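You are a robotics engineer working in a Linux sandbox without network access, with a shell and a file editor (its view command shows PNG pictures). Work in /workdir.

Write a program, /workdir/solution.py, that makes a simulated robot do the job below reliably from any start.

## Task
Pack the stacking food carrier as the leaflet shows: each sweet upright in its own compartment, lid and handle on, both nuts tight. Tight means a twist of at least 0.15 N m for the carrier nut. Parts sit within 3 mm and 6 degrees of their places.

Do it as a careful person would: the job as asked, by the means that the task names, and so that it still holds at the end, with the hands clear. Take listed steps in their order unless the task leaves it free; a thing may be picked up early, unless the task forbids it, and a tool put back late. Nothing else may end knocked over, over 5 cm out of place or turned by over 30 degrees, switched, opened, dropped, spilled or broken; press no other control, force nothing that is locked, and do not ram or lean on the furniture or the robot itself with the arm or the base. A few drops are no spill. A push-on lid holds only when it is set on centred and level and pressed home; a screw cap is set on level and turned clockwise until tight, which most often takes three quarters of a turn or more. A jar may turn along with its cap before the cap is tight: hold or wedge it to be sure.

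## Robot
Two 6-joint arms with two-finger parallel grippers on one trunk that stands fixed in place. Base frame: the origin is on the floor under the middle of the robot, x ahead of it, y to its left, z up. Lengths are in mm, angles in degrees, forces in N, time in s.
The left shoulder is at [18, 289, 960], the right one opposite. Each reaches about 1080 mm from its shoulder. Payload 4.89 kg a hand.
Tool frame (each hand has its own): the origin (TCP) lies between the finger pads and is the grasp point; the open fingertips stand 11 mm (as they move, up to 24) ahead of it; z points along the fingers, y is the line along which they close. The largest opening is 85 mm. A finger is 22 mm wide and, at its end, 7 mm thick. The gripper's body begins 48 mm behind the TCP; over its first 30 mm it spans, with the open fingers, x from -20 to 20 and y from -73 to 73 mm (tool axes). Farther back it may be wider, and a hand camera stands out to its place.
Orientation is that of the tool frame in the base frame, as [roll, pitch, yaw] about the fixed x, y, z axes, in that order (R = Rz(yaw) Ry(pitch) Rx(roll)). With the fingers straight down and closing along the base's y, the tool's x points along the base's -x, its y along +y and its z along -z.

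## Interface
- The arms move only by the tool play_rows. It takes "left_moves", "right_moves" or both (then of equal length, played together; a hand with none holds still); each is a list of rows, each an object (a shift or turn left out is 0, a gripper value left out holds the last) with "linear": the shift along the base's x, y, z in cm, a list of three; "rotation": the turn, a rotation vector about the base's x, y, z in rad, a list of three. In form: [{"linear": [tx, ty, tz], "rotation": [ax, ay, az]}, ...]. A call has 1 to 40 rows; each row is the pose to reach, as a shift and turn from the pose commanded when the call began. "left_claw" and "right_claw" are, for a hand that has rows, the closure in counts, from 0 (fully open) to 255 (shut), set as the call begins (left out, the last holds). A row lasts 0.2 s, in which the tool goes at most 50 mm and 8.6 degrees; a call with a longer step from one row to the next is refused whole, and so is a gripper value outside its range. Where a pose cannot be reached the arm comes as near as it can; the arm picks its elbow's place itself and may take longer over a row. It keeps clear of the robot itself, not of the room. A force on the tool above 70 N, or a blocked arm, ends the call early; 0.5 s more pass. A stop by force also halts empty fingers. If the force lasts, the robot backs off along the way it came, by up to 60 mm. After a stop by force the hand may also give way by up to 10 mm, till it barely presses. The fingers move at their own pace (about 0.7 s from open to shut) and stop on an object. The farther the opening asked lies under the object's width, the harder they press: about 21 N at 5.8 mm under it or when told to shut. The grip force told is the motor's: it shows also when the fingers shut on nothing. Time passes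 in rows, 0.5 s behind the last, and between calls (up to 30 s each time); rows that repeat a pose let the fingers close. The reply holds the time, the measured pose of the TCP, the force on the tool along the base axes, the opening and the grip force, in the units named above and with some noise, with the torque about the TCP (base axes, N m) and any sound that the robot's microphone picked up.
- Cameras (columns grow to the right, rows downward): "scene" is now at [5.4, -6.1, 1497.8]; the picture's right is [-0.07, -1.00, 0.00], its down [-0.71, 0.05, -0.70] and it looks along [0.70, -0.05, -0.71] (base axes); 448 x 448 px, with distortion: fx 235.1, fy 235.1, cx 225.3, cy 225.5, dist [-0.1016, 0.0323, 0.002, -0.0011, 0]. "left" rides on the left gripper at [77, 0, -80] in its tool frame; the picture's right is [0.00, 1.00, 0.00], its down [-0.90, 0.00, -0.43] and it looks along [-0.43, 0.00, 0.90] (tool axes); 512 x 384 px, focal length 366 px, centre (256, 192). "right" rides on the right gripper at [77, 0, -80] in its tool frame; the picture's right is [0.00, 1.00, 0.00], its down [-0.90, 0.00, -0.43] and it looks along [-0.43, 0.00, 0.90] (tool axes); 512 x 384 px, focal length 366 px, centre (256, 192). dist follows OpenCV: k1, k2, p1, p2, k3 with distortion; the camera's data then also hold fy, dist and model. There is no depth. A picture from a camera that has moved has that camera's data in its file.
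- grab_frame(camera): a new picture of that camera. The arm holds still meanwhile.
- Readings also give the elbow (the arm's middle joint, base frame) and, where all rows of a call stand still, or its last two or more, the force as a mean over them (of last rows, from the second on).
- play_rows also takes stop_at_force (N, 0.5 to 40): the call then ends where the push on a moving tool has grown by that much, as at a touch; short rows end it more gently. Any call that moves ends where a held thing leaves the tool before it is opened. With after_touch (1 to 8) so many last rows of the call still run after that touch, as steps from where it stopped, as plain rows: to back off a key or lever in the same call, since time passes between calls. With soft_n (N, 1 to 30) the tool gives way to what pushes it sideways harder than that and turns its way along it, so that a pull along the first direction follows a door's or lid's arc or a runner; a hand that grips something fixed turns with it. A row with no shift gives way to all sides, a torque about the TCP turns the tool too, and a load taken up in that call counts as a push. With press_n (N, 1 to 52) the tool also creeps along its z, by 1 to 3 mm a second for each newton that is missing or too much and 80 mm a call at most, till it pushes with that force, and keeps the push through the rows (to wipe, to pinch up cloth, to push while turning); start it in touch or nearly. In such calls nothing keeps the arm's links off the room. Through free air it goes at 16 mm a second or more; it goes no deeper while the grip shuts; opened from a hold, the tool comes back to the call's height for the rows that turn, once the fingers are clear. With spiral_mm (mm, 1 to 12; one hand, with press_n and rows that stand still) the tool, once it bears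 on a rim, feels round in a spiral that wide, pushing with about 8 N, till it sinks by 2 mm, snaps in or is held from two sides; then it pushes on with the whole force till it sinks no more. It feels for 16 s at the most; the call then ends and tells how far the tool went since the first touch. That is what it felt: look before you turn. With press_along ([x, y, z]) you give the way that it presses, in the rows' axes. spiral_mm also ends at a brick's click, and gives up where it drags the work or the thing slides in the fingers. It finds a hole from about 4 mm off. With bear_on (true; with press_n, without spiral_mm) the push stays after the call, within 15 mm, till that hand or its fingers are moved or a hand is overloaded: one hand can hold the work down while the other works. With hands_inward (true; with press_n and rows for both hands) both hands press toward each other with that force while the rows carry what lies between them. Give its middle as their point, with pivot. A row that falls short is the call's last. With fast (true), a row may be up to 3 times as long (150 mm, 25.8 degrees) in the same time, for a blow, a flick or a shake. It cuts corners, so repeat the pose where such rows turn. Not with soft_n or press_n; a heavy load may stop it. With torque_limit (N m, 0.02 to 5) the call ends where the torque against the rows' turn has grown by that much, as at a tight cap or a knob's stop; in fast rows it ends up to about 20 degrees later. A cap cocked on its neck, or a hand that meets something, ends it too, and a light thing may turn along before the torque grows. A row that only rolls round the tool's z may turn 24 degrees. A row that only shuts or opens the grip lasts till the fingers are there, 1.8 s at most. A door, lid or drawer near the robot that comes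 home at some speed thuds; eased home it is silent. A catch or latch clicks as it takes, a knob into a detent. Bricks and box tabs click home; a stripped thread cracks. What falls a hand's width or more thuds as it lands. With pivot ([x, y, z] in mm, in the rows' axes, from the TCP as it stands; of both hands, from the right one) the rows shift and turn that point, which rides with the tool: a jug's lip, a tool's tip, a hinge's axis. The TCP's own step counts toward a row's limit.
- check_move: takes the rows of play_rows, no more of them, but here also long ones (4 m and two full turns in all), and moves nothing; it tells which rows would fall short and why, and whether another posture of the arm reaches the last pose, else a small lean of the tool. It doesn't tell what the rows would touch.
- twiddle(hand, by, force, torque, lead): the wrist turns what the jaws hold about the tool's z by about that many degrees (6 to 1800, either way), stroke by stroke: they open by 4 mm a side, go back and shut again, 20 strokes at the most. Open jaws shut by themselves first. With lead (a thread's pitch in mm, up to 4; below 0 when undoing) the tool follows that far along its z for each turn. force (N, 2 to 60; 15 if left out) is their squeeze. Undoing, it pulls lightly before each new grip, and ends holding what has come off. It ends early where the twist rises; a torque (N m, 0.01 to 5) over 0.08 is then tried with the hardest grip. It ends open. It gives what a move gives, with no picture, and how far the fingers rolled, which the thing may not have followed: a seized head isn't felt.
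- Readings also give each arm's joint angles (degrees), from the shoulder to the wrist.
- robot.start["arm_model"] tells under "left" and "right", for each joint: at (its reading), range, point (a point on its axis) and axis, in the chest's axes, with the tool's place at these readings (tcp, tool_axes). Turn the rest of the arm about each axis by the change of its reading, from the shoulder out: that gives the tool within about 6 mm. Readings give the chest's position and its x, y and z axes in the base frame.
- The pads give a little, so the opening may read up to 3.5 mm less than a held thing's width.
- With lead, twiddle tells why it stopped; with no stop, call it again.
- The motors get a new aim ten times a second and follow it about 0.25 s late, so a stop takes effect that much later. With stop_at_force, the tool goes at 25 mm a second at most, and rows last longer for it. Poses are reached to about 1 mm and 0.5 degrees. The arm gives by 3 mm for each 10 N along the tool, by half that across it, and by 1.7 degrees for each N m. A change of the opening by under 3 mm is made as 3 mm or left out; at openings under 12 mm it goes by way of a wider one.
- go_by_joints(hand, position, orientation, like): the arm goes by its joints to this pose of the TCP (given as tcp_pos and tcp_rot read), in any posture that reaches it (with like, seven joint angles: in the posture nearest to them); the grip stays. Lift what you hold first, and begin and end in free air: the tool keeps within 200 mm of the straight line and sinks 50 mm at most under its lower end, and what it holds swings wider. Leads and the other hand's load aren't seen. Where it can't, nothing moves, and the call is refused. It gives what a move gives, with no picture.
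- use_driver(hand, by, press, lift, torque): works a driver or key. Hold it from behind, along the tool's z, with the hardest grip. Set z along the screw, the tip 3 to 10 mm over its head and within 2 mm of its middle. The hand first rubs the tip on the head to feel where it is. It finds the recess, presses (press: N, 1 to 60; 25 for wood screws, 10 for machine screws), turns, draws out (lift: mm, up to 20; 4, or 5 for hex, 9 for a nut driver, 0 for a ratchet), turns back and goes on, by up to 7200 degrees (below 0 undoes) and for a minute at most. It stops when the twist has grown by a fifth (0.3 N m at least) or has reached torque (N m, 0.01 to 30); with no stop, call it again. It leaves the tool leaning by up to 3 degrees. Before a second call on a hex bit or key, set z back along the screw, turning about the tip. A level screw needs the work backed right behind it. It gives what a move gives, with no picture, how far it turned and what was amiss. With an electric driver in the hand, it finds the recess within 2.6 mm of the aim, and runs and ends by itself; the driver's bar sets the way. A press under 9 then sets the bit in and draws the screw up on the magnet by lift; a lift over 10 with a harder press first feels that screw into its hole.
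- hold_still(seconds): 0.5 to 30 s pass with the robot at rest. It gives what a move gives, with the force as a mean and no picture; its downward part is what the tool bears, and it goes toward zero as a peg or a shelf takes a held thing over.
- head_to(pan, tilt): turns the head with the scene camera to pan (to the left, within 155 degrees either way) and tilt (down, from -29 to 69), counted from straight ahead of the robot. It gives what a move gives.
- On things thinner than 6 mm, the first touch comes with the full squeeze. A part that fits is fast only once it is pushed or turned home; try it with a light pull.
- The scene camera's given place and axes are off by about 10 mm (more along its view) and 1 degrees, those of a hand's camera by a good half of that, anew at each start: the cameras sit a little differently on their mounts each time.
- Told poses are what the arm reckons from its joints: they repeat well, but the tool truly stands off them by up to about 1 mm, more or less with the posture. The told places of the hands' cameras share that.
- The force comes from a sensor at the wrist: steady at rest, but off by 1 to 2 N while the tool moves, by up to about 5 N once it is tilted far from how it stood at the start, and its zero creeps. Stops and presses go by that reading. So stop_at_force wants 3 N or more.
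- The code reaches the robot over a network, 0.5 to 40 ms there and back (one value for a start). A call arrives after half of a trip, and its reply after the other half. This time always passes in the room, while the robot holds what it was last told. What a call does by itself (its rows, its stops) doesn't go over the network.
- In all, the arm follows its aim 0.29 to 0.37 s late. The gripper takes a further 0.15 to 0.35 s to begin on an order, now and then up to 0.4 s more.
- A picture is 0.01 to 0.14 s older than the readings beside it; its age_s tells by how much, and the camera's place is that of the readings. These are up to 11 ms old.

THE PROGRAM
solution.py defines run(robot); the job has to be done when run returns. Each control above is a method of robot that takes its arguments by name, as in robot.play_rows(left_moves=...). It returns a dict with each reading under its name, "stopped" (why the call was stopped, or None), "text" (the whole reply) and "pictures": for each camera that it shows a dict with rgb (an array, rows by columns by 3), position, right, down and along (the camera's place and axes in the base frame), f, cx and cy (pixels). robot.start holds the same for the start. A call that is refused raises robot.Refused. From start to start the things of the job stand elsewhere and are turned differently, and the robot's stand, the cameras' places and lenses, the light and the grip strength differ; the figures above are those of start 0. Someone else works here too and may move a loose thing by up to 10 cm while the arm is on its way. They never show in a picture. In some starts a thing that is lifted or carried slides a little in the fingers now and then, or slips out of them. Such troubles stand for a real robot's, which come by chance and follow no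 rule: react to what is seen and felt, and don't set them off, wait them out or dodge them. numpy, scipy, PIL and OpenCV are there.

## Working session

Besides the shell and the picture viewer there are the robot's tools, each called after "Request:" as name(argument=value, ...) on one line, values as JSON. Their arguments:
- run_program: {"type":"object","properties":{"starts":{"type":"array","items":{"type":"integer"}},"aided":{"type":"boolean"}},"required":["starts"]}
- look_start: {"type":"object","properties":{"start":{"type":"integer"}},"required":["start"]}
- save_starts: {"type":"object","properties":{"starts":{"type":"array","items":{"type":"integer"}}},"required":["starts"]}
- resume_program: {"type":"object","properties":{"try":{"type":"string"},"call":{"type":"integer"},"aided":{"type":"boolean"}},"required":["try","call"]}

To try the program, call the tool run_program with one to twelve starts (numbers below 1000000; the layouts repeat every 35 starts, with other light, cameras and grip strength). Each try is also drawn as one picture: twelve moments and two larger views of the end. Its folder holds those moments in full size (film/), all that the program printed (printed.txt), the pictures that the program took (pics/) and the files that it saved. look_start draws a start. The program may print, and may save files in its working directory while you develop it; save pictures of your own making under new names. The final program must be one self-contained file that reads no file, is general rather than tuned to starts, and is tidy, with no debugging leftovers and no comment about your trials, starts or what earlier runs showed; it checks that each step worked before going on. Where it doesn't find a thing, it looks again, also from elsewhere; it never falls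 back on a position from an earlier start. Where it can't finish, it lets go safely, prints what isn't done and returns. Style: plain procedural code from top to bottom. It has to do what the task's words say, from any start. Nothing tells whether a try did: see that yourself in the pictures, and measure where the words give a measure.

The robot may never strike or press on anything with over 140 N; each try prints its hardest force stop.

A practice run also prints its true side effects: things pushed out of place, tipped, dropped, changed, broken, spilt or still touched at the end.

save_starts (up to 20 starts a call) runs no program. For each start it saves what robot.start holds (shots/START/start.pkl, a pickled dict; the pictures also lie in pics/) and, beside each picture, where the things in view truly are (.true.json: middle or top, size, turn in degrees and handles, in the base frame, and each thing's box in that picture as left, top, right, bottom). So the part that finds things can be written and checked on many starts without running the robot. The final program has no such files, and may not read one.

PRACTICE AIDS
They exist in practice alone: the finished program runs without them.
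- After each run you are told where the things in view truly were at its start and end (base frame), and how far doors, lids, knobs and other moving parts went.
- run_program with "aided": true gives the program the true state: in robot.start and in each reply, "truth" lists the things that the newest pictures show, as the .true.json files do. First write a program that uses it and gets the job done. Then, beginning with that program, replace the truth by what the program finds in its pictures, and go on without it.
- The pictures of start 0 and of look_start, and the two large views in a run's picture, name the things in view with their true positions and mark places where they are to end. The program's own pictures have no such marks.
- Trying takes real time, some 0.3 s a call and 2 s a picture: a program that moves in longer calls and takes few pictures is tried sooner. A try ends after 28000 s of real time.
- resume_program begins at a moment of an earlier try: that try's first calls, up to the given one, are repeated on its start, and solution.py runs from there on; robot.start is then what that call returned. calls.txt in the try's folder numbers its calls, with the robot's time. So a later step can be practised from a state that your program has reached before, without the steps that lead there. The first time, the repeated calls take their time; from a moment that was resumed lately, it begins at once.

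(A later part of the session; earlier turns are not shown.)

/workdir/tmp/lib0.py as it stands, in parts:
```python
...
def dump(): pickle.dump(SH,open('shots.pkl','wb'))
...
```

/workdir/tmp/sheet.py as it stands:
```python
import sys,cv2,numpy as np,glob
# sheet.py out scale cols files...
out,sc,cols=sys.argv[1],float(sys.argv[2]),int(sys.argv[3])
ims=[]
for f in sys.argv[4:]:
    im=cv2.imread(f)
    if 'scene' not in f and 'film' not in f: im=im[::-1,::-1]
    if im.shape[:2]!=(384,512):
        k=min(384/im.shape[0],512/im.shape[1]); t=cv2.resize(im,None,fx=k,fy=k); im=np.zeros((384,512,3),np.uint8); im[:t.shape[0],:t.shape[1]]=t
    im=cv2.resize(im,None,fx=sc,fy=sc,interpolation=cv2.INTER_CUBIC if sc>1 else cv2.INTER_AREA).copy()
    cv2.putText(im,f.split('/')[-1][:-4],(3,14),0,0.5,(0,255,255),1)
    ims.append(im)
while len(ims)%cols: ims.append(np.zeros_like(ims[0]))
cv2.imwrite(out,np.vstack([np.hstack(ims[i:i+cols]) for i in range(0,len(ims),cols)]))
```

Request:
run_program(starts=[0], aided=true)

```text
start 0: the program ran to its end; ended at 121 s after 97 calls; force stops 0; side effects: none; picture: runs/006_start0/film.png
truly, at the start (base frame, mm): carrier frame middle [865.0, -50.0, 803.0], turned -179.0 degrees; blue carrier tin middle [747.0, 167.0, 746.0], turned -48.0 degrees; yellow carrier tin middle [754.0, 299.0, 746.0], turned -48.0 degrees; white carrier tin middle [890.0, 159.0, 746.0], turned -48.0 degrees; carrier lid middle [898.0, 291.0, 738.0], turned -93.0 degrees; carrier handle middle [916.0, -311.0, 751.0], turned -90.0 degrees; green jelly mould middle [693.0, -247.0, 738.0], turned -90.0 degrees; green jelly mould middle [693.0, -313.0, 738.0], turned -90.0 degrees; green jelly mould middle [693.0, -379.0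, 738.0], turned -90.0 degrees; green jelly mould middle [693.0, -445.0, 738.0], turned -90.0 degrees; pink jelly mould middle [761.0, -247.0, 738.0], turned -90.0 degrees; pink jelly mould middle [774.0, -309.0, 738.0], turned 83.0 degrees; pink jelly mould middle [761.0, -379.0, 738.0], turned -90.0 degrees; pink jelly mould middle [861.0, -507.0, 734.0], turned 95.0 degrees; layer cake middle [838.0, -261.0, 737.0], turned -90.0 degrees; layer cake middle [833.0, -374.0, 737.0], turned 37.0 degrees
truly, at the end (base frame, mm): carrier frame middle [865.0, -50.0, 803.0], turned -179.0 degrees; blue carrier tin middle [747.0, 167.0, 746.0], turned -48.0 degrees; yellow carrier tin middle [754.0, 299.0, 746.0], turned -48.0 degrees; white carrier tin middle [890.0, 159.0, 746.0], turned -48.0 degrees; carrier lid middle [898.0, 291.0, 738.0], turned -93.0 degrees; carrier handle middle [916.0, -311.0, 751.0], turned -90.0 degrees; green jelly mould middle [693.0, -247.0, 738.0], turned -90.0 degrees; green jelly mould middle [693.0, -313.0, 738.0], turned -90.0 degrees; green jelly mould middle [693.0, -379.0, 738.0], turned -90.0 degrees; green jelly mould middle [693.0, -445.0, 738.0], turned -90.0 degrees; pink jelly mould middle [761.0, -247.0, 738.0], turned -90.0 degrees; pink jelly mould middle [774.0, -309.0, 738.0], turned 83.0 degrees; pink jelly mould middle [761.0, -379.0, 738.0], turned -90.0 degrees; pink jelly mould middle [861.0, -507.0, 734.0], turned 95.0 degrees; layer cake middle [838.0, -261.0, 737.0], turned -90.0 degrees; layer cake middle [833.0, -374.0, 737.0], turned 37.0 degrees
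56.0
right [ 611. -313.  810.] -> [611.8, -312.8, 810.6] [179.8, 62.8, -179.9] None [] 57.3
right [ 650 -330  900] -> [649.6, -329.9, 900.4] [179.9, 30.4, -180.0] None [] 59.0
right [ 914. -311.  887.] -> [913.5, -311.0, 884.9] [180.0, -0.3, -179.9] None [] 61.0
right [ 811. -311.  852.] -> [811.4, -311.5, 853.4] [-179.7, 45.1, 179.7] None [] 63.1
right [ 910. -367.  911.] -> [909.2, -366.0, 911.3] [179.6, 10.2, -99.9] None [] 66.0
right [ 804. -537.  891.] -> [803.5, -537.5, 891.5] [180.0, 10.1, -99.9] None [] 67.8
right [ 803. -541.  802.] -> [803.5, -540.8, 801.8] [-179.9, 44.5, -100.0] None [] 69.5
right [ 831. -500.  810.] -> [830.2, -499.8, 809.5] [-179.9, 0.5, -180.0] None [] 72.6
right [ 750 -400 1000] -> [749.7, -400.4, 1000.7] [-179.9, 0.1, -180.0] None [] 74.5
right [ 863.  -59. 1025.] -> [857.4, -77.2, 1023.6] [-179.9, -0.1, -104.4] None [] 77.4
right [ 856.  -50. 1025.] -> [854.2, -68.1, 1023.1] [-179.9, 0.0, -134.8] None [] 79.1
right [ 750 -300 1000] -> [749.9, -299.1, 1000.4] [-179.6, 30.2, -109.6] None [] 81.3
right [ 836. -217.  906.] -> [835.1, -217.4, 906.1] [179.5, 54.8, -100.1] None [] 82.7
right [ 775. -106.  928.] -> [775.0, -105.3, 927.9] [179.9, 60.2, -110.2] None [] 84.1
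right [ 700 -300 1000] -> [700.0, -299.8, 1000.6] [-179.7, 30.1, -110.1] None [] 86.0
right [ 560 -130 1080] -> [560.6, -130.5, 1079.3] [-179.9, 64.4, -89.7] None [] 88.2
left [ 560   80 1000] -> [560.0, 79.9, 1000.3] [180.0, 0.1, 180.0] None [] 89.8
left [ 560   80 1000] -> [560.1, 79.5, 999.6] [-180.0, 0.1, -90.0] None [] 92.9
claw left 70 62.4 0.1 [0.1, 0.7, -0.7] 95.0 None
claw left 140 38.4 0.0 [0.1, 0.6, -0.9] 97.1 None
claw left 180 25.2 0.0 [-0.2, 0.3, -0.2] 99.2 None
claw left 255 0.0 16.2 [0.0, 0.4, -0.1] 101.3 None
left [ 560   80 1000] -> [560.2, 80.5, 1000.0] [-179.9, -0.1, -179.8] None [] 104.4
claw left 220 12.0 0.0 [-0.2, 0.1, -0.2] 105.7 None
claw left 200 17.9 0.1 [0.2, 0.1, -0.4] 106.7 None
claw left 160 31.9 0.1 [-0.2, 0.1, -0.4] 108.2 None
claw left 150 35.3 0.1 [-0.1, -0.1, -0.4] 109.6 None
claw left 140 38.1 0.1 [-0.2, 0.2, -0.4] 111.1 None
claw left 130 42.0 0.0 [0.0, 0.3, -0.2] 112.6 None
claw left 120 45.1 0.2 [-0.3, 0.3, -0.5] 114.0 None
claw left 100 52.1 0.0 [-0.2, 0.5, -0.2] 115.1 None
claw left 80 58.0 0.0 [-0.1, 0.1, 0.1] 116.3 None
claw left 60 65.2 0.0 [-0.2, 0.2, -0.2] 117.4 None
claw left 40 72.0 0.1 [0.1, 0.2, -0.5] 118.5 None
claw left 20 79.2 0.0 [-0.1, -0.1, -0.2] 119.7 None
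claw left 0 85.1 0.1 [0.0, 0.2, -0.2] 121.0 None
```

```bash
cd /workdir; P=runs/006_start0/pics; F=($(ls $P/*.png | grep -v 000_)); echo ${#F[@]}; python3 tmp/sheet.py tmp/a.png 1.2 3 ${F[7]} ${F[8]} ${F[9]} ${F[11]} ${F[19]} ${F[20]} ${F[22]} ${F[23]} ${F[25]} ${F[26]} ${F[27]} ${F[29]}; python3 tmp/sheet.py tmp/b.png 1.2 3 ${F[@]:30}; head -30 runs/006_start0/printed.txt
```

```text
38
left [ 768.  200. 1000.] -> [768.2, 199.6, 999.4] [-179.9, -0.1, 180.0] None [] 1.9
left [ 794.  169. 1000.] -> [794.1, 168.7, 999.8] [179.8, 0.0, -99.8] None [] 4.8
left [ 794.  231. 1000.] -> [794.8, 231.0, 998.9] [-179.8, 0.2, 99.6] None [] 9.6
left [786. 183. 923.] -> [786.2, 184.3, 922.9] [180.0, -10.0, 50.4] None [] 11.7
left [825. 175. 910.] -> [825.4, 174.6, 910.2] [179.8, -15.0, 134.8] None [] 14.6
left [694. 200. 943.] -> [693.1, 199.6, 942.4] [-179.8, 25.2, -180.0] None [] 16.9
left [869. 200. 991.] -> [837.6, 199.7, 982.6] [179.9, -16.0, 179.9] None [] 19.0
left [773. 190. 854.] -> [772.1, 190.6, 854.0] [-179.9, -12.1, -138.1] None [] 20.9
left [689. 146. 840.] -> [689.9, 146.7, 840.3] [-179.8, 39.7, -159.8] None [] 23.2
left [635. 159. 826.] -> [634.0, 158.3, 826.3] [-179.7, 62.1, -159.7] None [] 24.5
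left [700 250 950] -> [700.5, 250.3, 950.1] [180.0, 30.1, 179.9] None [] 26.2
left [887. 355. 887.] -> [886.5, 354.1, 886.9] [-179.9, 20.1, 100.1] None [] 29.1
left [883. 377. 828.] -> [883.0, 377.8, 829.5] [179.5, 45.1, 99.7] None [] 30.6
left [ 800  350 1000] -> [799.6, 350.3, 998.5] [180.0, 20.1, 140.1] None [] 32.5
left [ 600  250 1050] -> [600.0, 249.2, 1050.4] [179.9, 0.0, 179.9] None [] 34.3
right [ 728. -340.  982.] -> [728.4, -339.9, 981.2] [-179.9, -0.2, -180.0] None [] 36.2
right [ 754. -309.  982.] -> [754.3, -308.9, 982.1] [179.9, 0.5, 100.1] None [] 39.1
right [ 754. -371.  982.] -> [754.4, -371.1, 981.2] [-179.8, -0.2, -100.1] None [] 43.8
right [ 746. -323.  905.] -> [745.8, -324.1, 905.0] [179.8, -10.1, -50.1] None [] 45.8
right [ 786. -314.  872.] -> [786.7, -312.9, 872.1] [-179.8, -15.0, -134.9] None [] 48.7
right [ 654. -340.  925.] -> [653.4, -340.4, 924.8] [179.5, 25.0, -179.9] None [] 51.0
right [ 829. -340.  973.] -> [826.8, -340.0, 972.9] [-179.7, -23.9, 179.9] None [] 53.5
right [ 631. -313.  830.] -> [630.1, -313.3, 829.2] [-179.7, 39.8, 180.0] None [] 56.0
right [ 611. -313.  810.] -> [611.8, -312.8, 810.6] [179.8, 62.8, -179.9] None [] 57.3
right [ 650 -330  900] -> [649.6, -329.9, 900.4] [179.9, 30.4, -180.0] None [] 59.0
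right [ 914. -311.  887.] -> [913.5, -311.0, 884.9] [180.0, -0.3, -179.9] None [] 61.0
right [ 811. -311.  852.] -> [811.4, -311.5, 853.4] [-179.7, 45.1, 179.7] None [] 63.1
right [ 910. -367.  911.] -> [909.2, -366.0, 911.3] [179.6, 10.2, -99.9] None [] 66.0
right [ 804. -537.  891.] -> [803.5, -537.5, 891.5] [180.0, 10.1, -99.9] None [] 67.8
right [ 803. -541.  802.] -> [803.5, -540.8, 801.8] [-179.9, 44.5, -100.0] None [] 69.5
```

View /workdir/tmp/a.png

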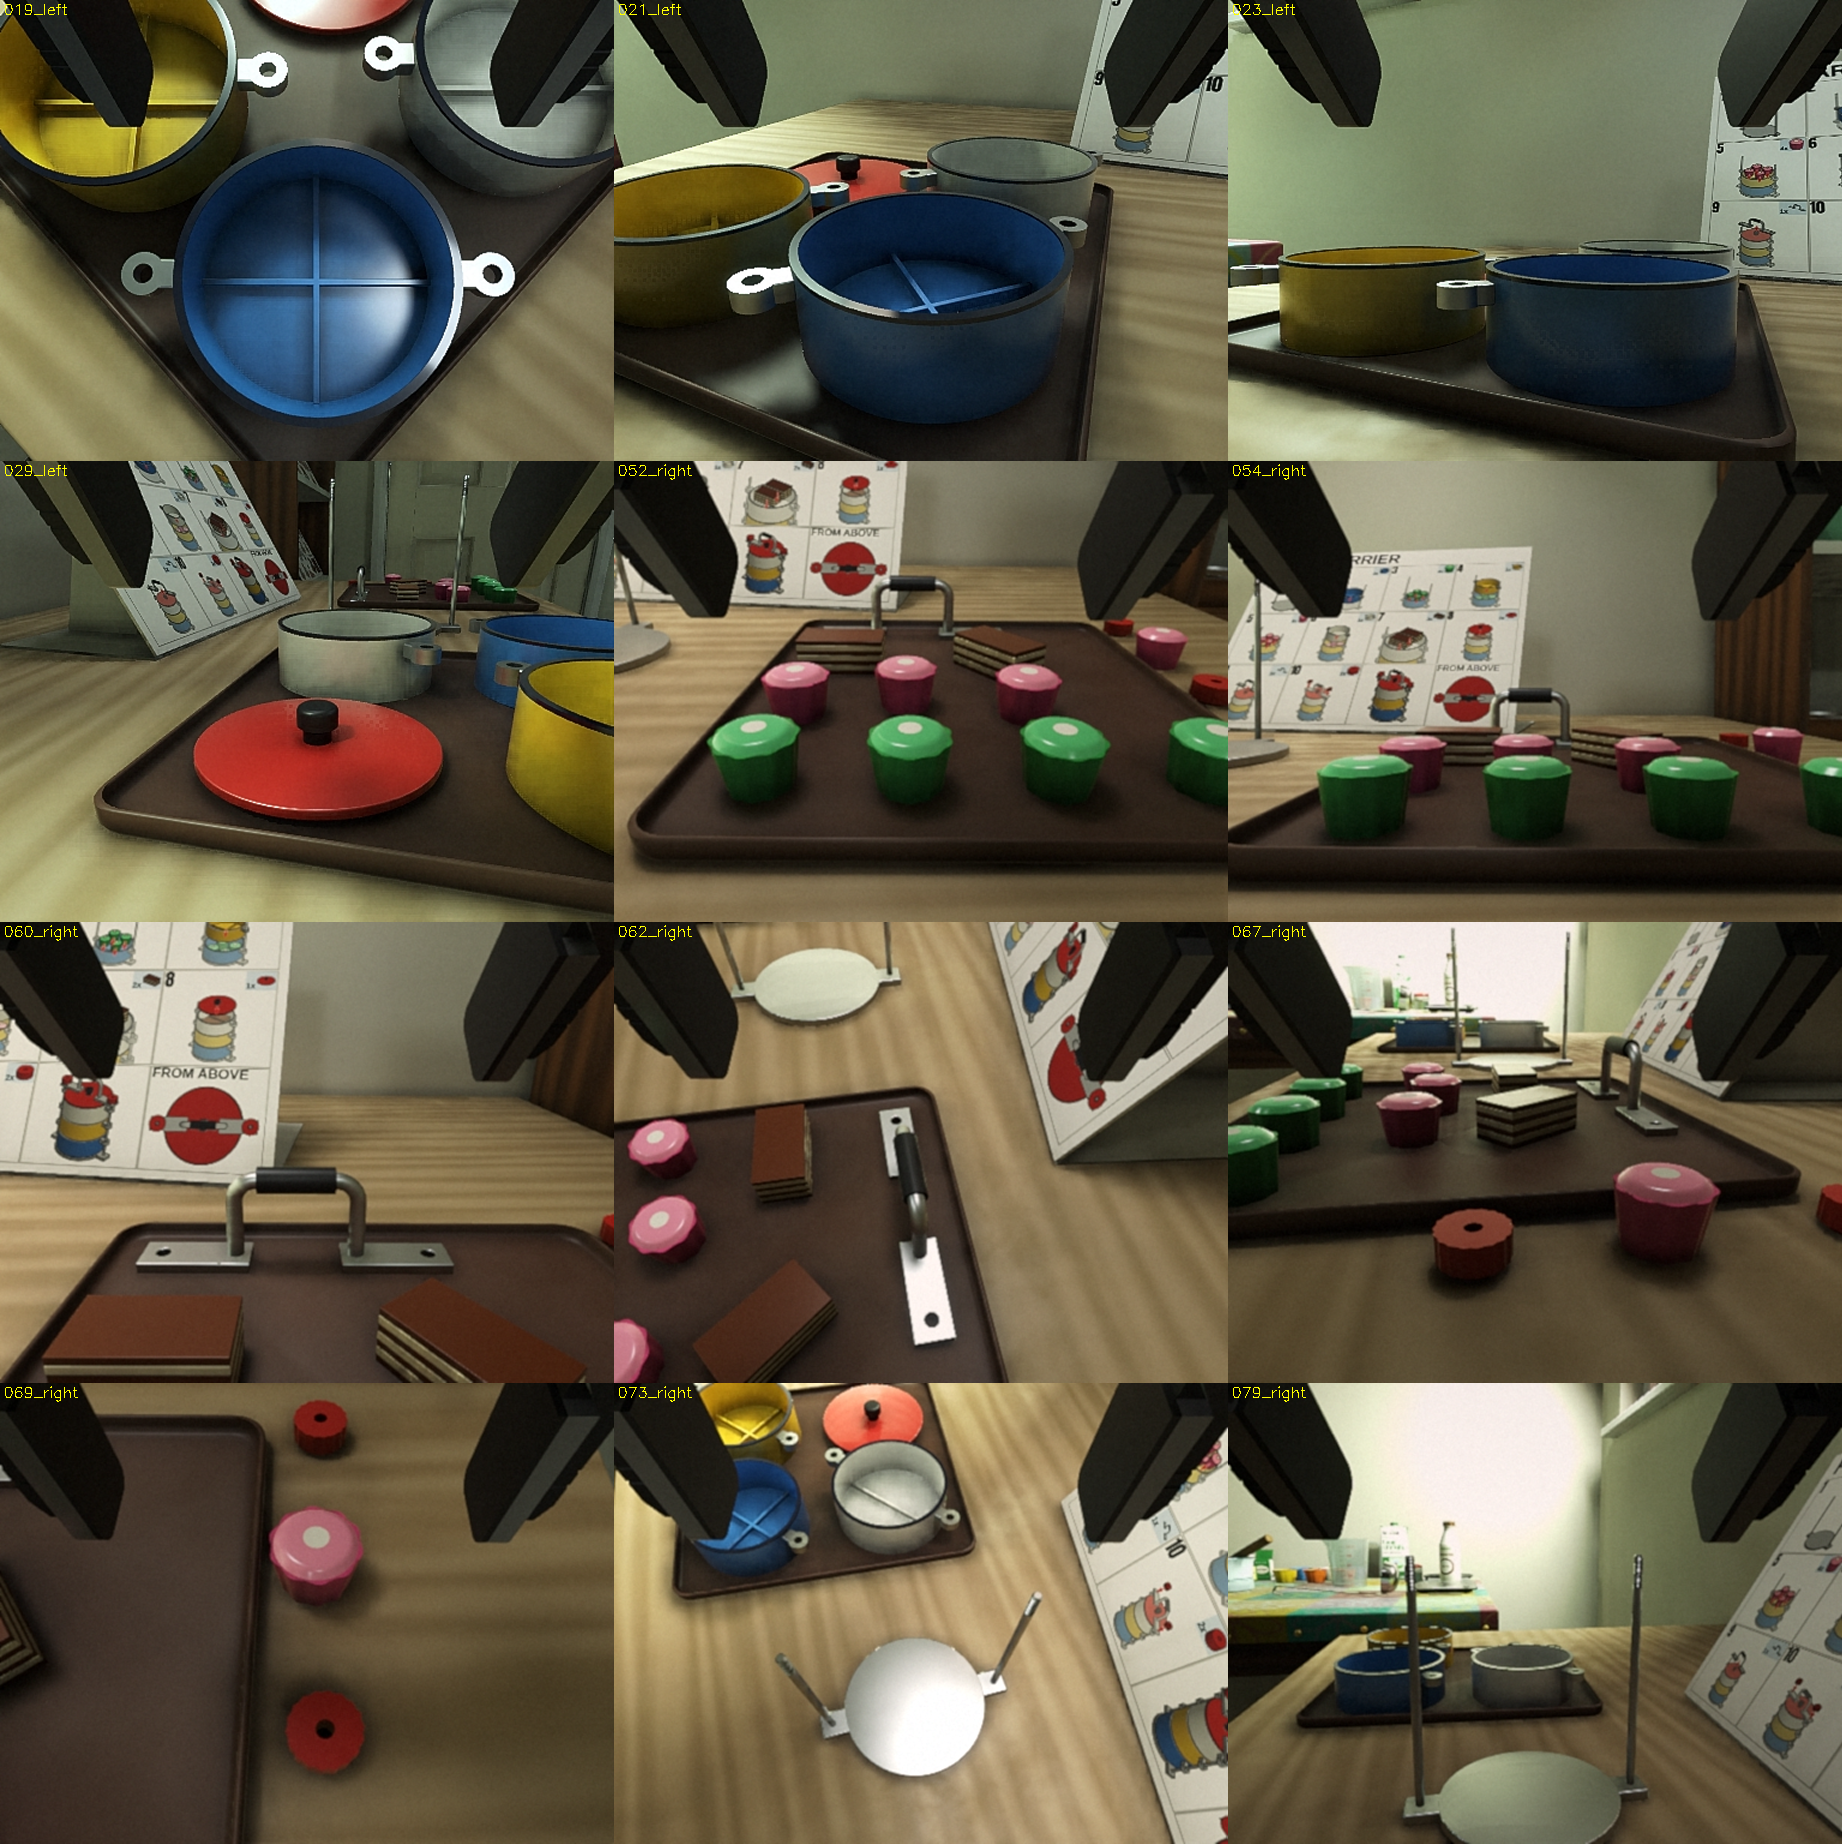

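View /workdir/tmp/b.png

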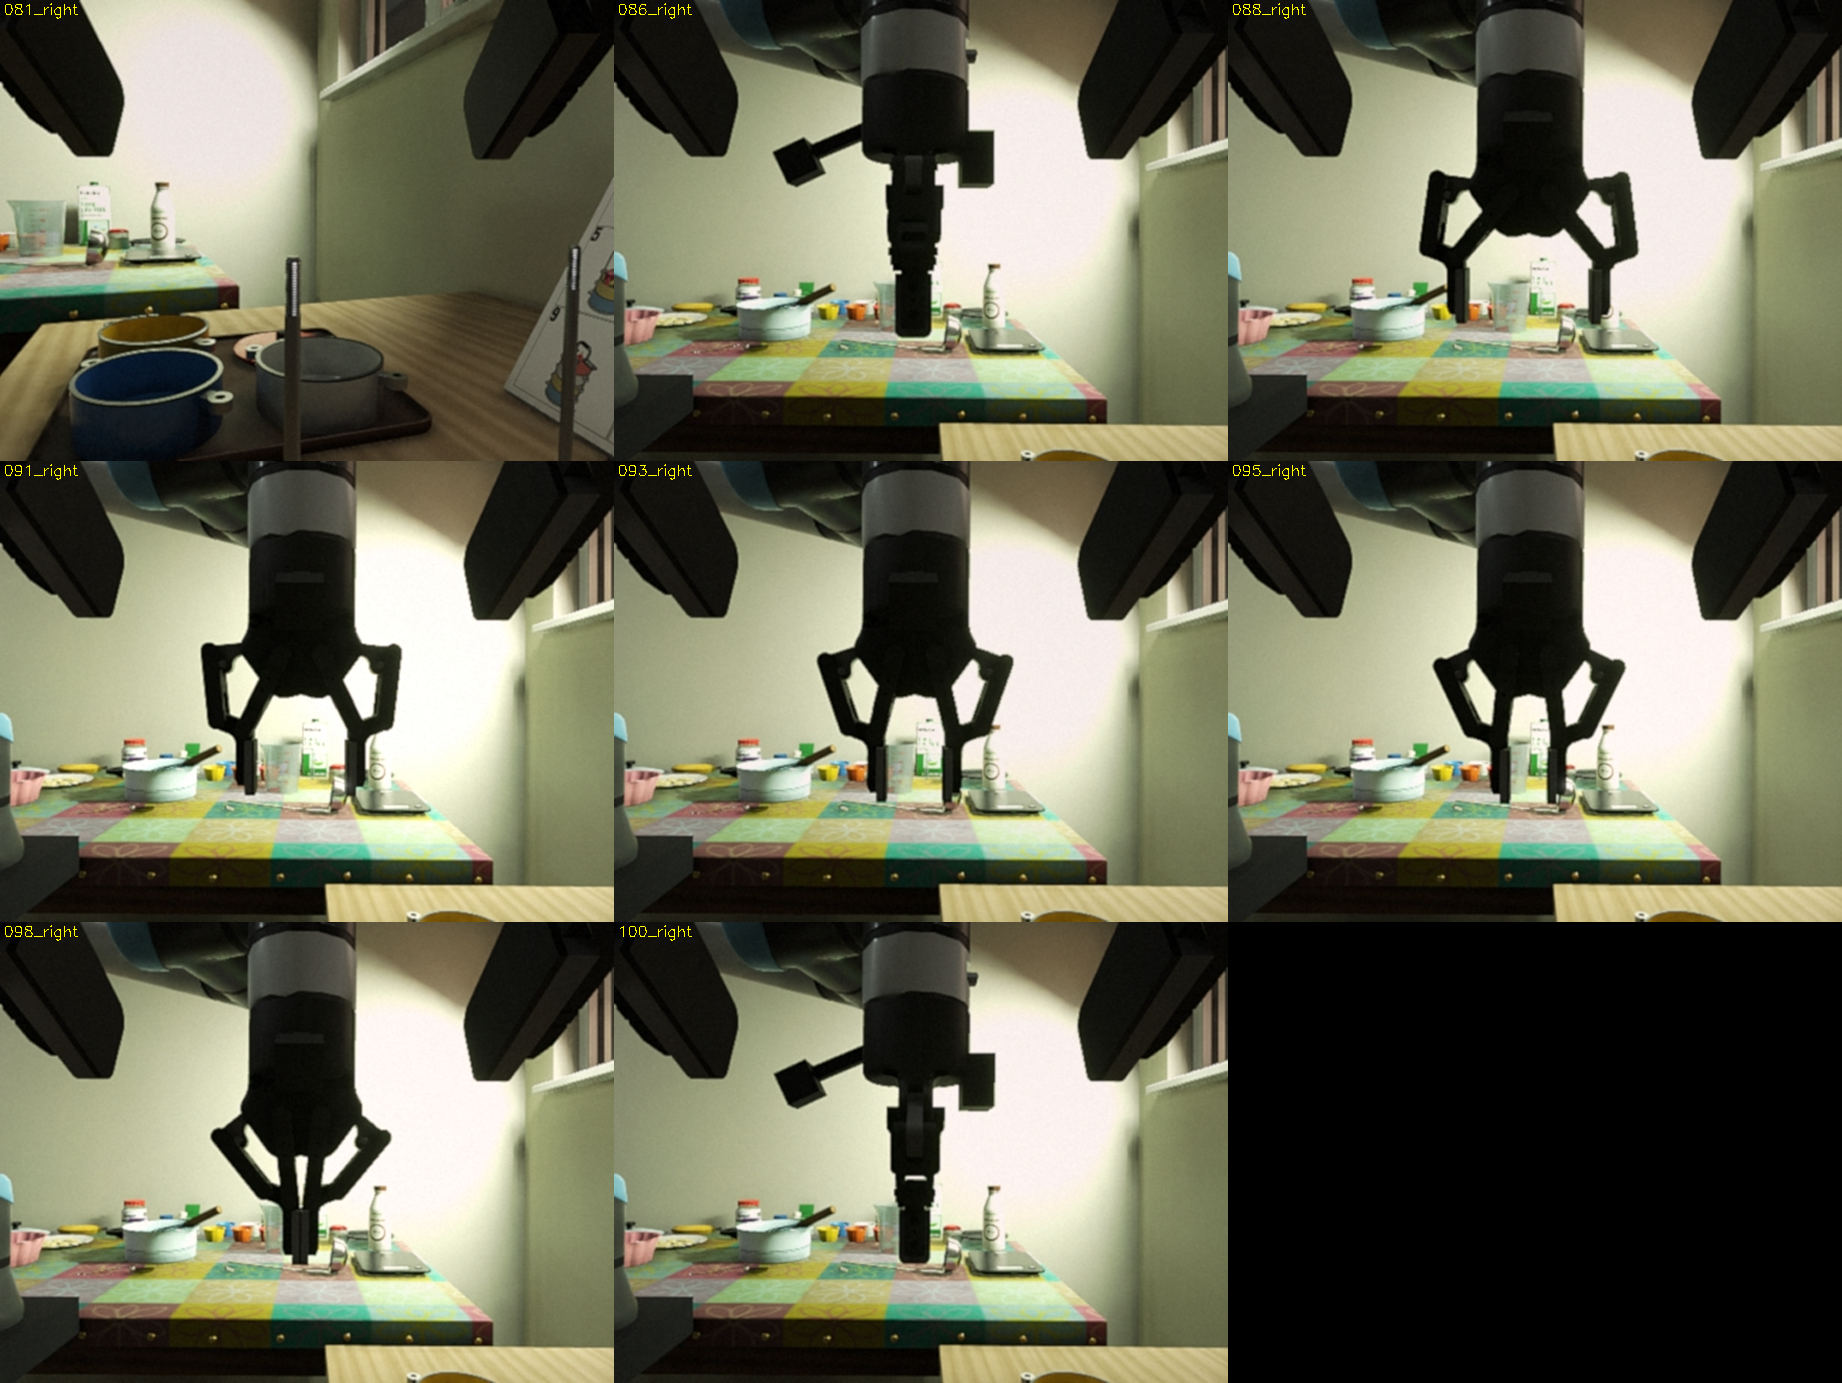

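```bash
cd /workdir; python3 - <<'E'
import pickle,numpy as np,cv2
from scipy.spatial.transform import Rotation as Rot
np.set_printoptions(precision=2,suppress=True,linewidth=200)
ims=[]
for s in range(12):
    d=pickle.load(open(f'shots/{s}/start.pkl','rb'))
    o=[]
    for h in('left','right'):
        p=d['pictures'][h];R=Rot.from_euler('xyz',d[h+'_tcp_rot'],degrees=True).as_matrix()
        C=np.stack([p['right'],p['down'],p['along']],1)
        o+=[R.T@(p['position']-d[h+'_tcp_pos']),Rot.from_matrix(R.T@C).as_euler('xyz',degrees=True)]
        ims.append(cv2.resize(p['rgb'][::-1,::-1,::-1],None,fx=.6,fy=.6,interpolation=cv2.INTER_AREA))
    print(s,*o)
cv2.imwrite('tmp/a.png',np.vstack([np.hstack(ims[i:i+6]) for i in range(0,24,6)]))
E
```

```text
0 [ 76.7   -0.34 -79.1 ] [-25.47   0.05  90.13] [ 77.1   0.  -80.1] [-25.4   -0.01  90.13]
1 [ 77.2   -0.43 -79.  ] [-25.45   0.03  90.01] [ 77.   -0.2 -80. ] [-25.51   0.    90.04]
2 [ 76.96   0.4  -79.03] [-25.46  -0.03  90.09] [ 76.9  -0.  -80. ] [-25.51   0.03  90.04]
3 [ 77.14  -0.1  -79.17] [-25.53   0.09  90.05] [ 77.2   0.1 -79.9] [-25.51   0.06  90.01]
4 [ 76.9  -0.1 -79.3] [-25.45  -0.06  89.98] [ 77.1  -0.1 -80.1] [-25.46  -0.03  90.  ]
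5 [ 77.1  -0.1 -79.4] [-25.43   0.06  89.87] [ 76.9    0.36 -80.1 ] [-25.41   0.    89.9 ]
6 [ 76.9   0.4 -79. ] [-25.46   0.04  90.05] [ 77.    0.1 -79.9] [-25.41   0.06  90.1 ]
7 [ 77.     0.24 -79.  ] [-25.45  -0.    90.08] [ 76.6    0.07 -80.2 ] [-25.37   0.04  90.01]
8 [ 76.9   0.1 -79.3] [-25.41   0.01  89.88] [ 76.96  -0.2  -80.03] [-25.42   0.06  89.95]
9 [ 77.2  -0.  -79.2] [-25.62  -0.04  89.98] [ 77.1   0.4 -80. ] [-25.65  -0.07  89.98]
10 [ 76.96  -0.06 -79.03] [-25.41  -0.05  90.06] [ 76.96   0.27 -79.83] [-25.42  -0.01  90.09]
11 [ 76.7    0.16 -79.  ] [-25.42   0.1   90.  ] [ 76.9  -0.3 -80.3] [-25.41   0.05  89.94]
```

View /workdir/tmp/a.png

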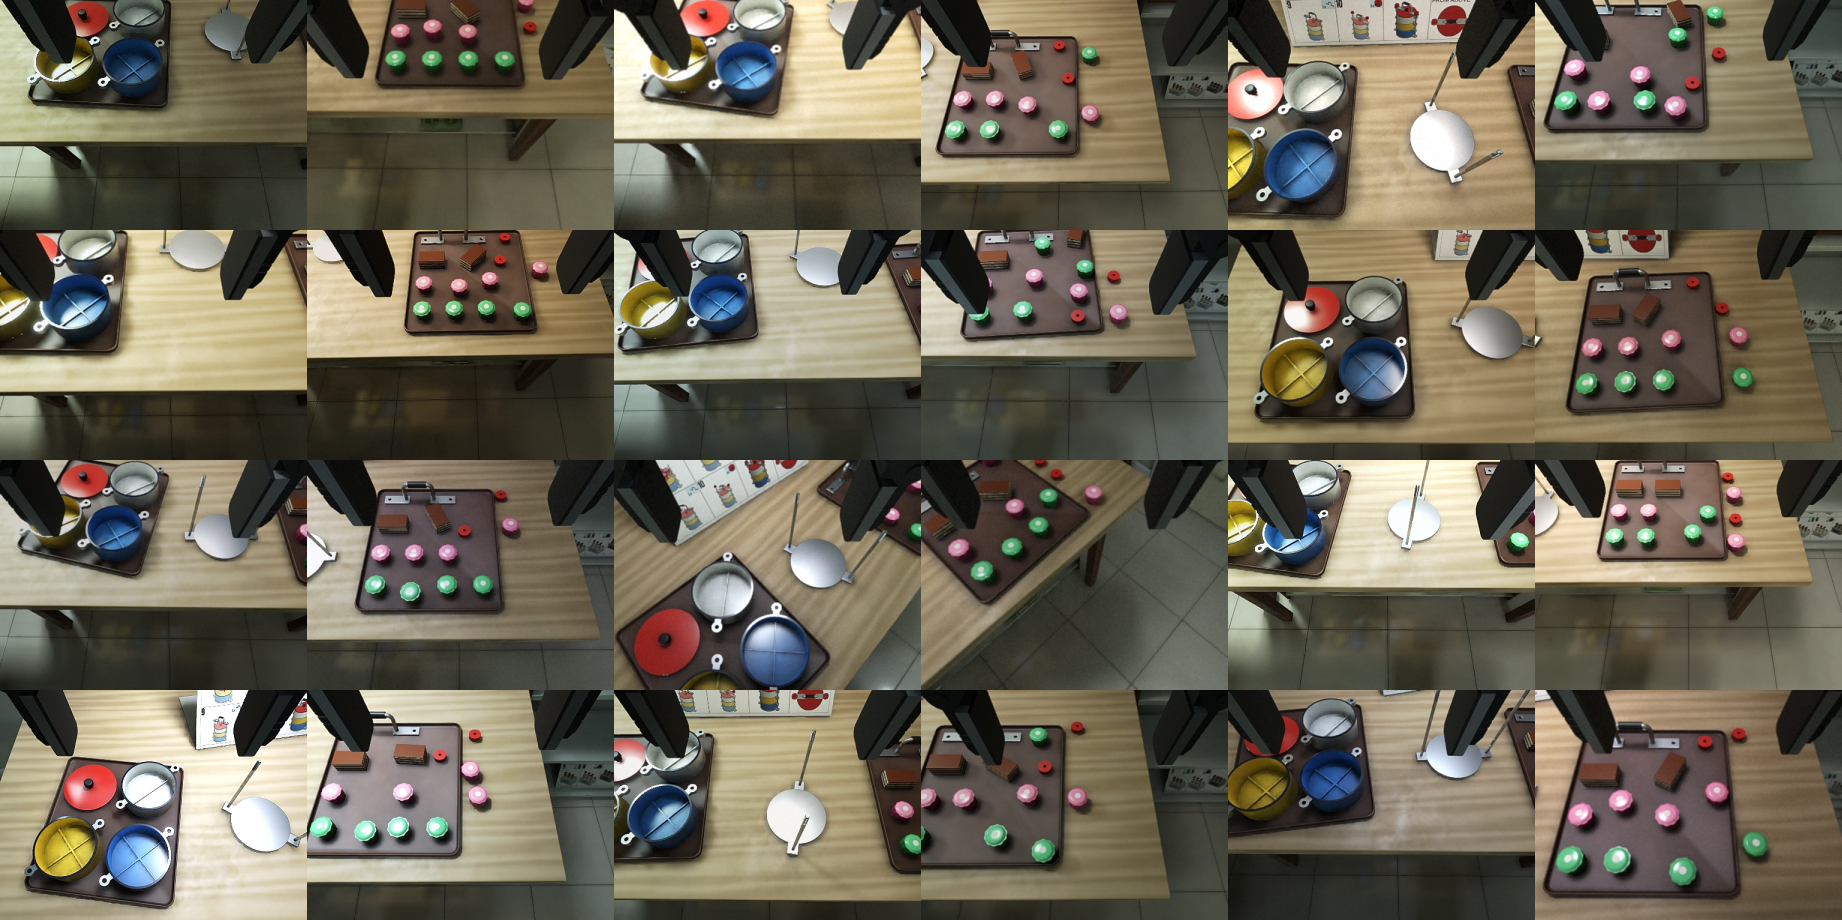

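```bash
cd /workdir; cat > tmp/meas.py <<'E'
import pickle,numpy as np,cv2
from scipy.spatial.transform import Rotation as Rot
from scipy.optimize import least_squares
np.set_printoptions(precision=2,suppress=True,linewidth=200)
def mk(p,corr=np.zeros(6)):
    C=np.stack([p['right'],p['down'],p['along']],1); C=Rot.from_matrix(C).as_matrix()
    return dict(pos=np.array(p['position'])+C@corr[:3],R=C@Rot.from_rotvec(np.radians(corr[3:6])).as_matrix(),f=p['f']*(1+(corr[6]/100 if len(corr)>6 else 0)),c=np.array([p['cx']-.5,p['cy']-.5]),rgb=p['rgb'])
def proj(v,P):
    q=(P-v['pos'])@v['R']; return q[...,:2]/q[...,2:]*v['f']+v['c']
def back(v,uv,z):
    d=np.concatenate([(np.array(uv,float)-v['c'])/v['f'],np.ones(np.shape(uv)[:-1]+(1,))],-1)@v['R'].T
    return v['pos']+d*((z-v['pos'][2])/d[...,2:])
def circ(c,r,n=40,a0=0,a1=360):
    a=np.radians(a0+(np.arange(n)+.5)/n*(a1-a0)); z=0*a
    return np.array(c)+r*np.stack([np.cos(a),np.sin(a),z],1),np.stack([-np.sin(a),np.cos(a),z],1)
def seg(a,b,n=8):
    a,b=np.array(a,float),np.array(b,float);t=((np.arange(n)+1)/(n+1))[:,None]
    return a+t*(b-a),np.tile((b-a)/np.linalg.norm(b-a),(n,1))
def cat(l): return np.vstack([x[0] for x in l]),np.vstack([x[1] for x in l])
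def put(m,c,yaw):
    R=Rot.from_euler('z',yaw,degrees=True).as_matrix(); return m[0]@R.T+c,m[1]@R.T
def match(v,P,T,k):
    u=proj(v,P);t=proj(v,P+.1*T)-u;t/=np.linalg.norm(t,axis=1,keepdims=True);n=np.stack([t[:,1],-t[:,0]],1)
    s=np.arange(-k-1,k+1.01,.25)
    im=cv2.GaussianBlur(v['rgb'].astype(np.float32),(0,0),.6);pr=0
    for o in(-1,0,1):
        q=(u[:,None]+s[None,:,None]*n[:,None]+o*t[:,None]*.7).astype(np.float32)
        pr=pr+cv2.remap(im,q[...,0],q[...,1],cv2.INTER_CUBIC)/3
    g=np.linalg.norm(pr[:,4:]-pr[:,:-4],axis=2);s=s[2:-2]
    pk=(g[:,1:-1]>=g[:,2:])&(g[:,1:-1]>=g[:,:-2])
    sc=pk*np.sqrt(g[:,1:-1])*np.exp(-(s[1:-1]/k)**2)
    i=sc.argmax(1)+1;r=np.arange(len(u));a,b,c=g[r,i-1],g[r,i],g[r,i+1]
    d=s[i]+.25*np.clip((a-c)/(2*(a-2*b+c)-1e-6),-1,1)
    ok=(sc.max(1)>0)&(b>8)&(u[:,0]>k+2)&(u[:,0]<509-k)&(u[:,1]>k+2)&(u[:,1]<381-k)
    ok&=~((u[:,1]>240)&(abs(u[:,0]-256)>120))
    return u+d[:,None]*n,n,ok
def fit(shots,model,x0,corr_of,ks=(8,5,3,2,2),prior=None):
    x=np.array(x0,float)
    for k in ks:
        M=[]
        for p in shots:
            v=mk(p,corr_of(x));M.append(match(v,*model(x,v),k))
        def res(x,split=False):
            o=[]
            for p,(m,n,ok) in zip(shots,M):
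                v=mk(p,corr_of(x));o.append(((proj(v,model(x,v)[0])-m)*n).sum(1)[ok])
            if split:return o
            return np.concatenate(o+[(x-x0)*.02])
        x=least_squares(res,x,loss='cauchy',f_scale=max(.3,k/6),max_nfev=15).x
    print('med res',[(len(o),round(float(np.median(abs(o))),2)) for o in res(x,True) if len(o)])
    return x
def draw(shots,model,x,corr,out,sc=2,cols=2):
    ims=[]
    for p in shots:
        v=mk(p,corr);im=cv2.resize(p['rgb'],None,fx=sc,fy=sc,interpolation=cv2.INTER_CUBIC)
        for u in proj(v,model(x,v)[0]): cv2.circle(im,tuple(np.round((u+.5)*sc-.5).astype(int).clip(-999,9999).tolist()),1,(255,0,255),-1)
        ims.append(im[::-1,::-1,::-1])
    while len(ims)%cols: ims.append(0*ims[0])
    cv2.imwrite(out,np.vstack([np.hstack(ims[i:i+cols]) for i in range(0,len(ims),cols)]))
SH=pickle.load(open('/workdir/runs/006_start0/shots.pkl','rb'))
E
cat > tmp/m1.py <<'E'
from meas import *
# right: jelly dots
J=np.array([[693,-247,752],[693,-313,752],[693,-379,752],[693,-445,752],[761,-247,752],[774,-309,752],[761,-379,752],[861,-507,748]],float)
obs=[]
for i,p in enumerate(SH):
    if p['hand']!='right' or p['tag'] not in('calR','nut','handle'):continue
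    v=mk(p);hsv=cv2.cvtColor(p['rgb'],cv2.COLOR_RGB2HSV)
    m=((hsv[...,1]<60)&(hsv[...,2]>120)).astype(np.uint8)
    n,lab,st,ce=cv2.connectedComponentsWithStats(m)
    for j,P in enumerate(J):
        u=proj(v,P);r=4.6*v['f']/np.linalg.norm(P-v['pos'])
        for k in range(1,n):
            if np.linalg.norm(ce[k]-u)<20 and .6<st[k,4]/(np.pi*r*r)<1.5 and st[k,4]>.68*st[k,2]*st[k,3]: obs.append((i,j,ce[k]))
def res(x):
    return np.concatenate([proj(mk(SH[i],x[:6]),J[j]+x[6+3*j:9+3*j])-u for i,j,u in obs]+[x[6:]*.3])
r=least_squares(res,np.zeros(30),loss='soft_l1',f_scale=.5);print(len(obs),r.x[:6],np.median(abs(r.fun)));print(r.x[6:].reshape(-1,3))
sh=[p for p in SH if p['hand']=='right' and p['tag'] in('calR','nut','handle')]
def model(x,v): return cat([circ(J[j]+x[8+3*j:11+3*j],x[7],20) for j in range(8)])
x=fit(sh,model,np.r_[r.x[:6],0,4.7,r.x[6:]],lambda x:x[:7],ks=(3,2,2));print(x[:8]);print(x[8:].reshape(-1,3))
x=fit(sh,model,np.r_[r.x[:6],0,4.7,r.x[6:]],lambda x:x[:6],ks=(3,2,2));print(x[:8]);print(x[8:].reshape(-1,3))
cR=x[:6]
T=np.array([[747,167,724],[754,299,724],[890,159,724]],float)
def tin(d):
    ro,ri,L,zl,rl,rh,zi=d
    return cat([circ([0,0,44],ro,60),circ([0,0,zi],ri,60),circ([L,0,zl],rl,20,-130,130),circ([-L,0,zl],rl,20,50,310),circ([L,0,zl],rh,16),circ([-L,0,zl],rh,16)])
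def model(x,v): return cat([put(tin(x[6:13]),T[j]+x[13+4*j:16+4*j],-48+x[16+4*j]) for j in range(3)])
sh=[p for p in SH if p['hand']=='left' and p['tag'] in('calL','tin','lid')]+[SH[8]]
x=fit(sh,model,np.r_[-3,0,0,0,0,0,57,53.5,70,41,9.5,4,44,np.zeros(12)],lambda x:x[:6],ks=(10,8,6,4,3,2,2));print(x[:6],x[6:13]);print(x[13:].reshape(-1,4))
draw([sh[3],sh[7]],model,x,x[:6],'a.png',sc=1.8)
pickle.dump(dict(left=x[:6],right=cR),open('corr0.pkl','wb'))
E
cd tmp; time python3 m1.py
```

```text
33 [-2.53  4.22  8.43 -0.7  -0.25 -0.54] 0.10210792164579835
[[-0.54 -0.14  0.44]
 [-0.6   0.01  0.25]
 [-0.53  0.03  0.3 ]
 [-0.47  0.07  0.34]
 [-0.65 -0.09  0.05]
 [-0.61  0.16  0.24]
 [-0.55  0.37  0.18]
 [-0.81  0.29  0.16]]
med res [(155, 0.23), (149, 0.07), (120, 0.13), (140, 0.15), (95, 0.13), (160, 0.24), (140, 0.25), (40, 0.19), (100, 0.16), (20, 0.13)]
[-2.83  4.21  7.92 -0.71 -0.21 -0.51  0.06  5.08]
[[-0.59  0.11  0.42]
 [-0.56  0.11  0.39]
 [-0.56  0.03  0.38]
 [-0.5   0.09  0.49]
 [-0.61  0.26  0.15]
 [-0.54  0.13  0.24]
 [-0.55  0.14  0.34]
 [-0.74  0.14  0.33]]
med res [(155, 0.23), (149, 0.07), (120, 0.13), (140, 0.15), (95, 0.13), (160, 0.24), (140, 0.24), (40, 0.2), (100, 0.17), (20, 0.14)]
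[-2.81  4.24  8.05 -0.7  -0.22 -0.51  0.    5.08]
[[-0.59  0.1   0.44]
 [-0.56  0.11  0.41]
 [-0.56  0.03  0.39]
 [-0.51  0.08  0.52]
 [-0.62  0.26  0.16]
 [-0.54  0.14  0.25]
 [-0.55  0.14  0.36]
 [-0.75  0.15  0.37]]
med res [(548, 0.53), (535, 0.44), (467, 0.49), (443, 0.54), (391, 0.69), (527, 0.55), (553, 0.69), (265, 0.54), (288, 0.51), (399, 0.48)]
[ 3.11 -2.03  7.72  0.02  0.24 -0.06] [55.64 55.64 72.21 40.38  6.37  6.38 44.  ]
[[ 0.59  2.   -2.01  0.12]
 [ 1.55  1.67 -1.97 -0.03]
 [-1.12  0.48 -2.73 -2.  ]]
real	0m16.731s
user	0m27.406s
sys	0m0.240s
```

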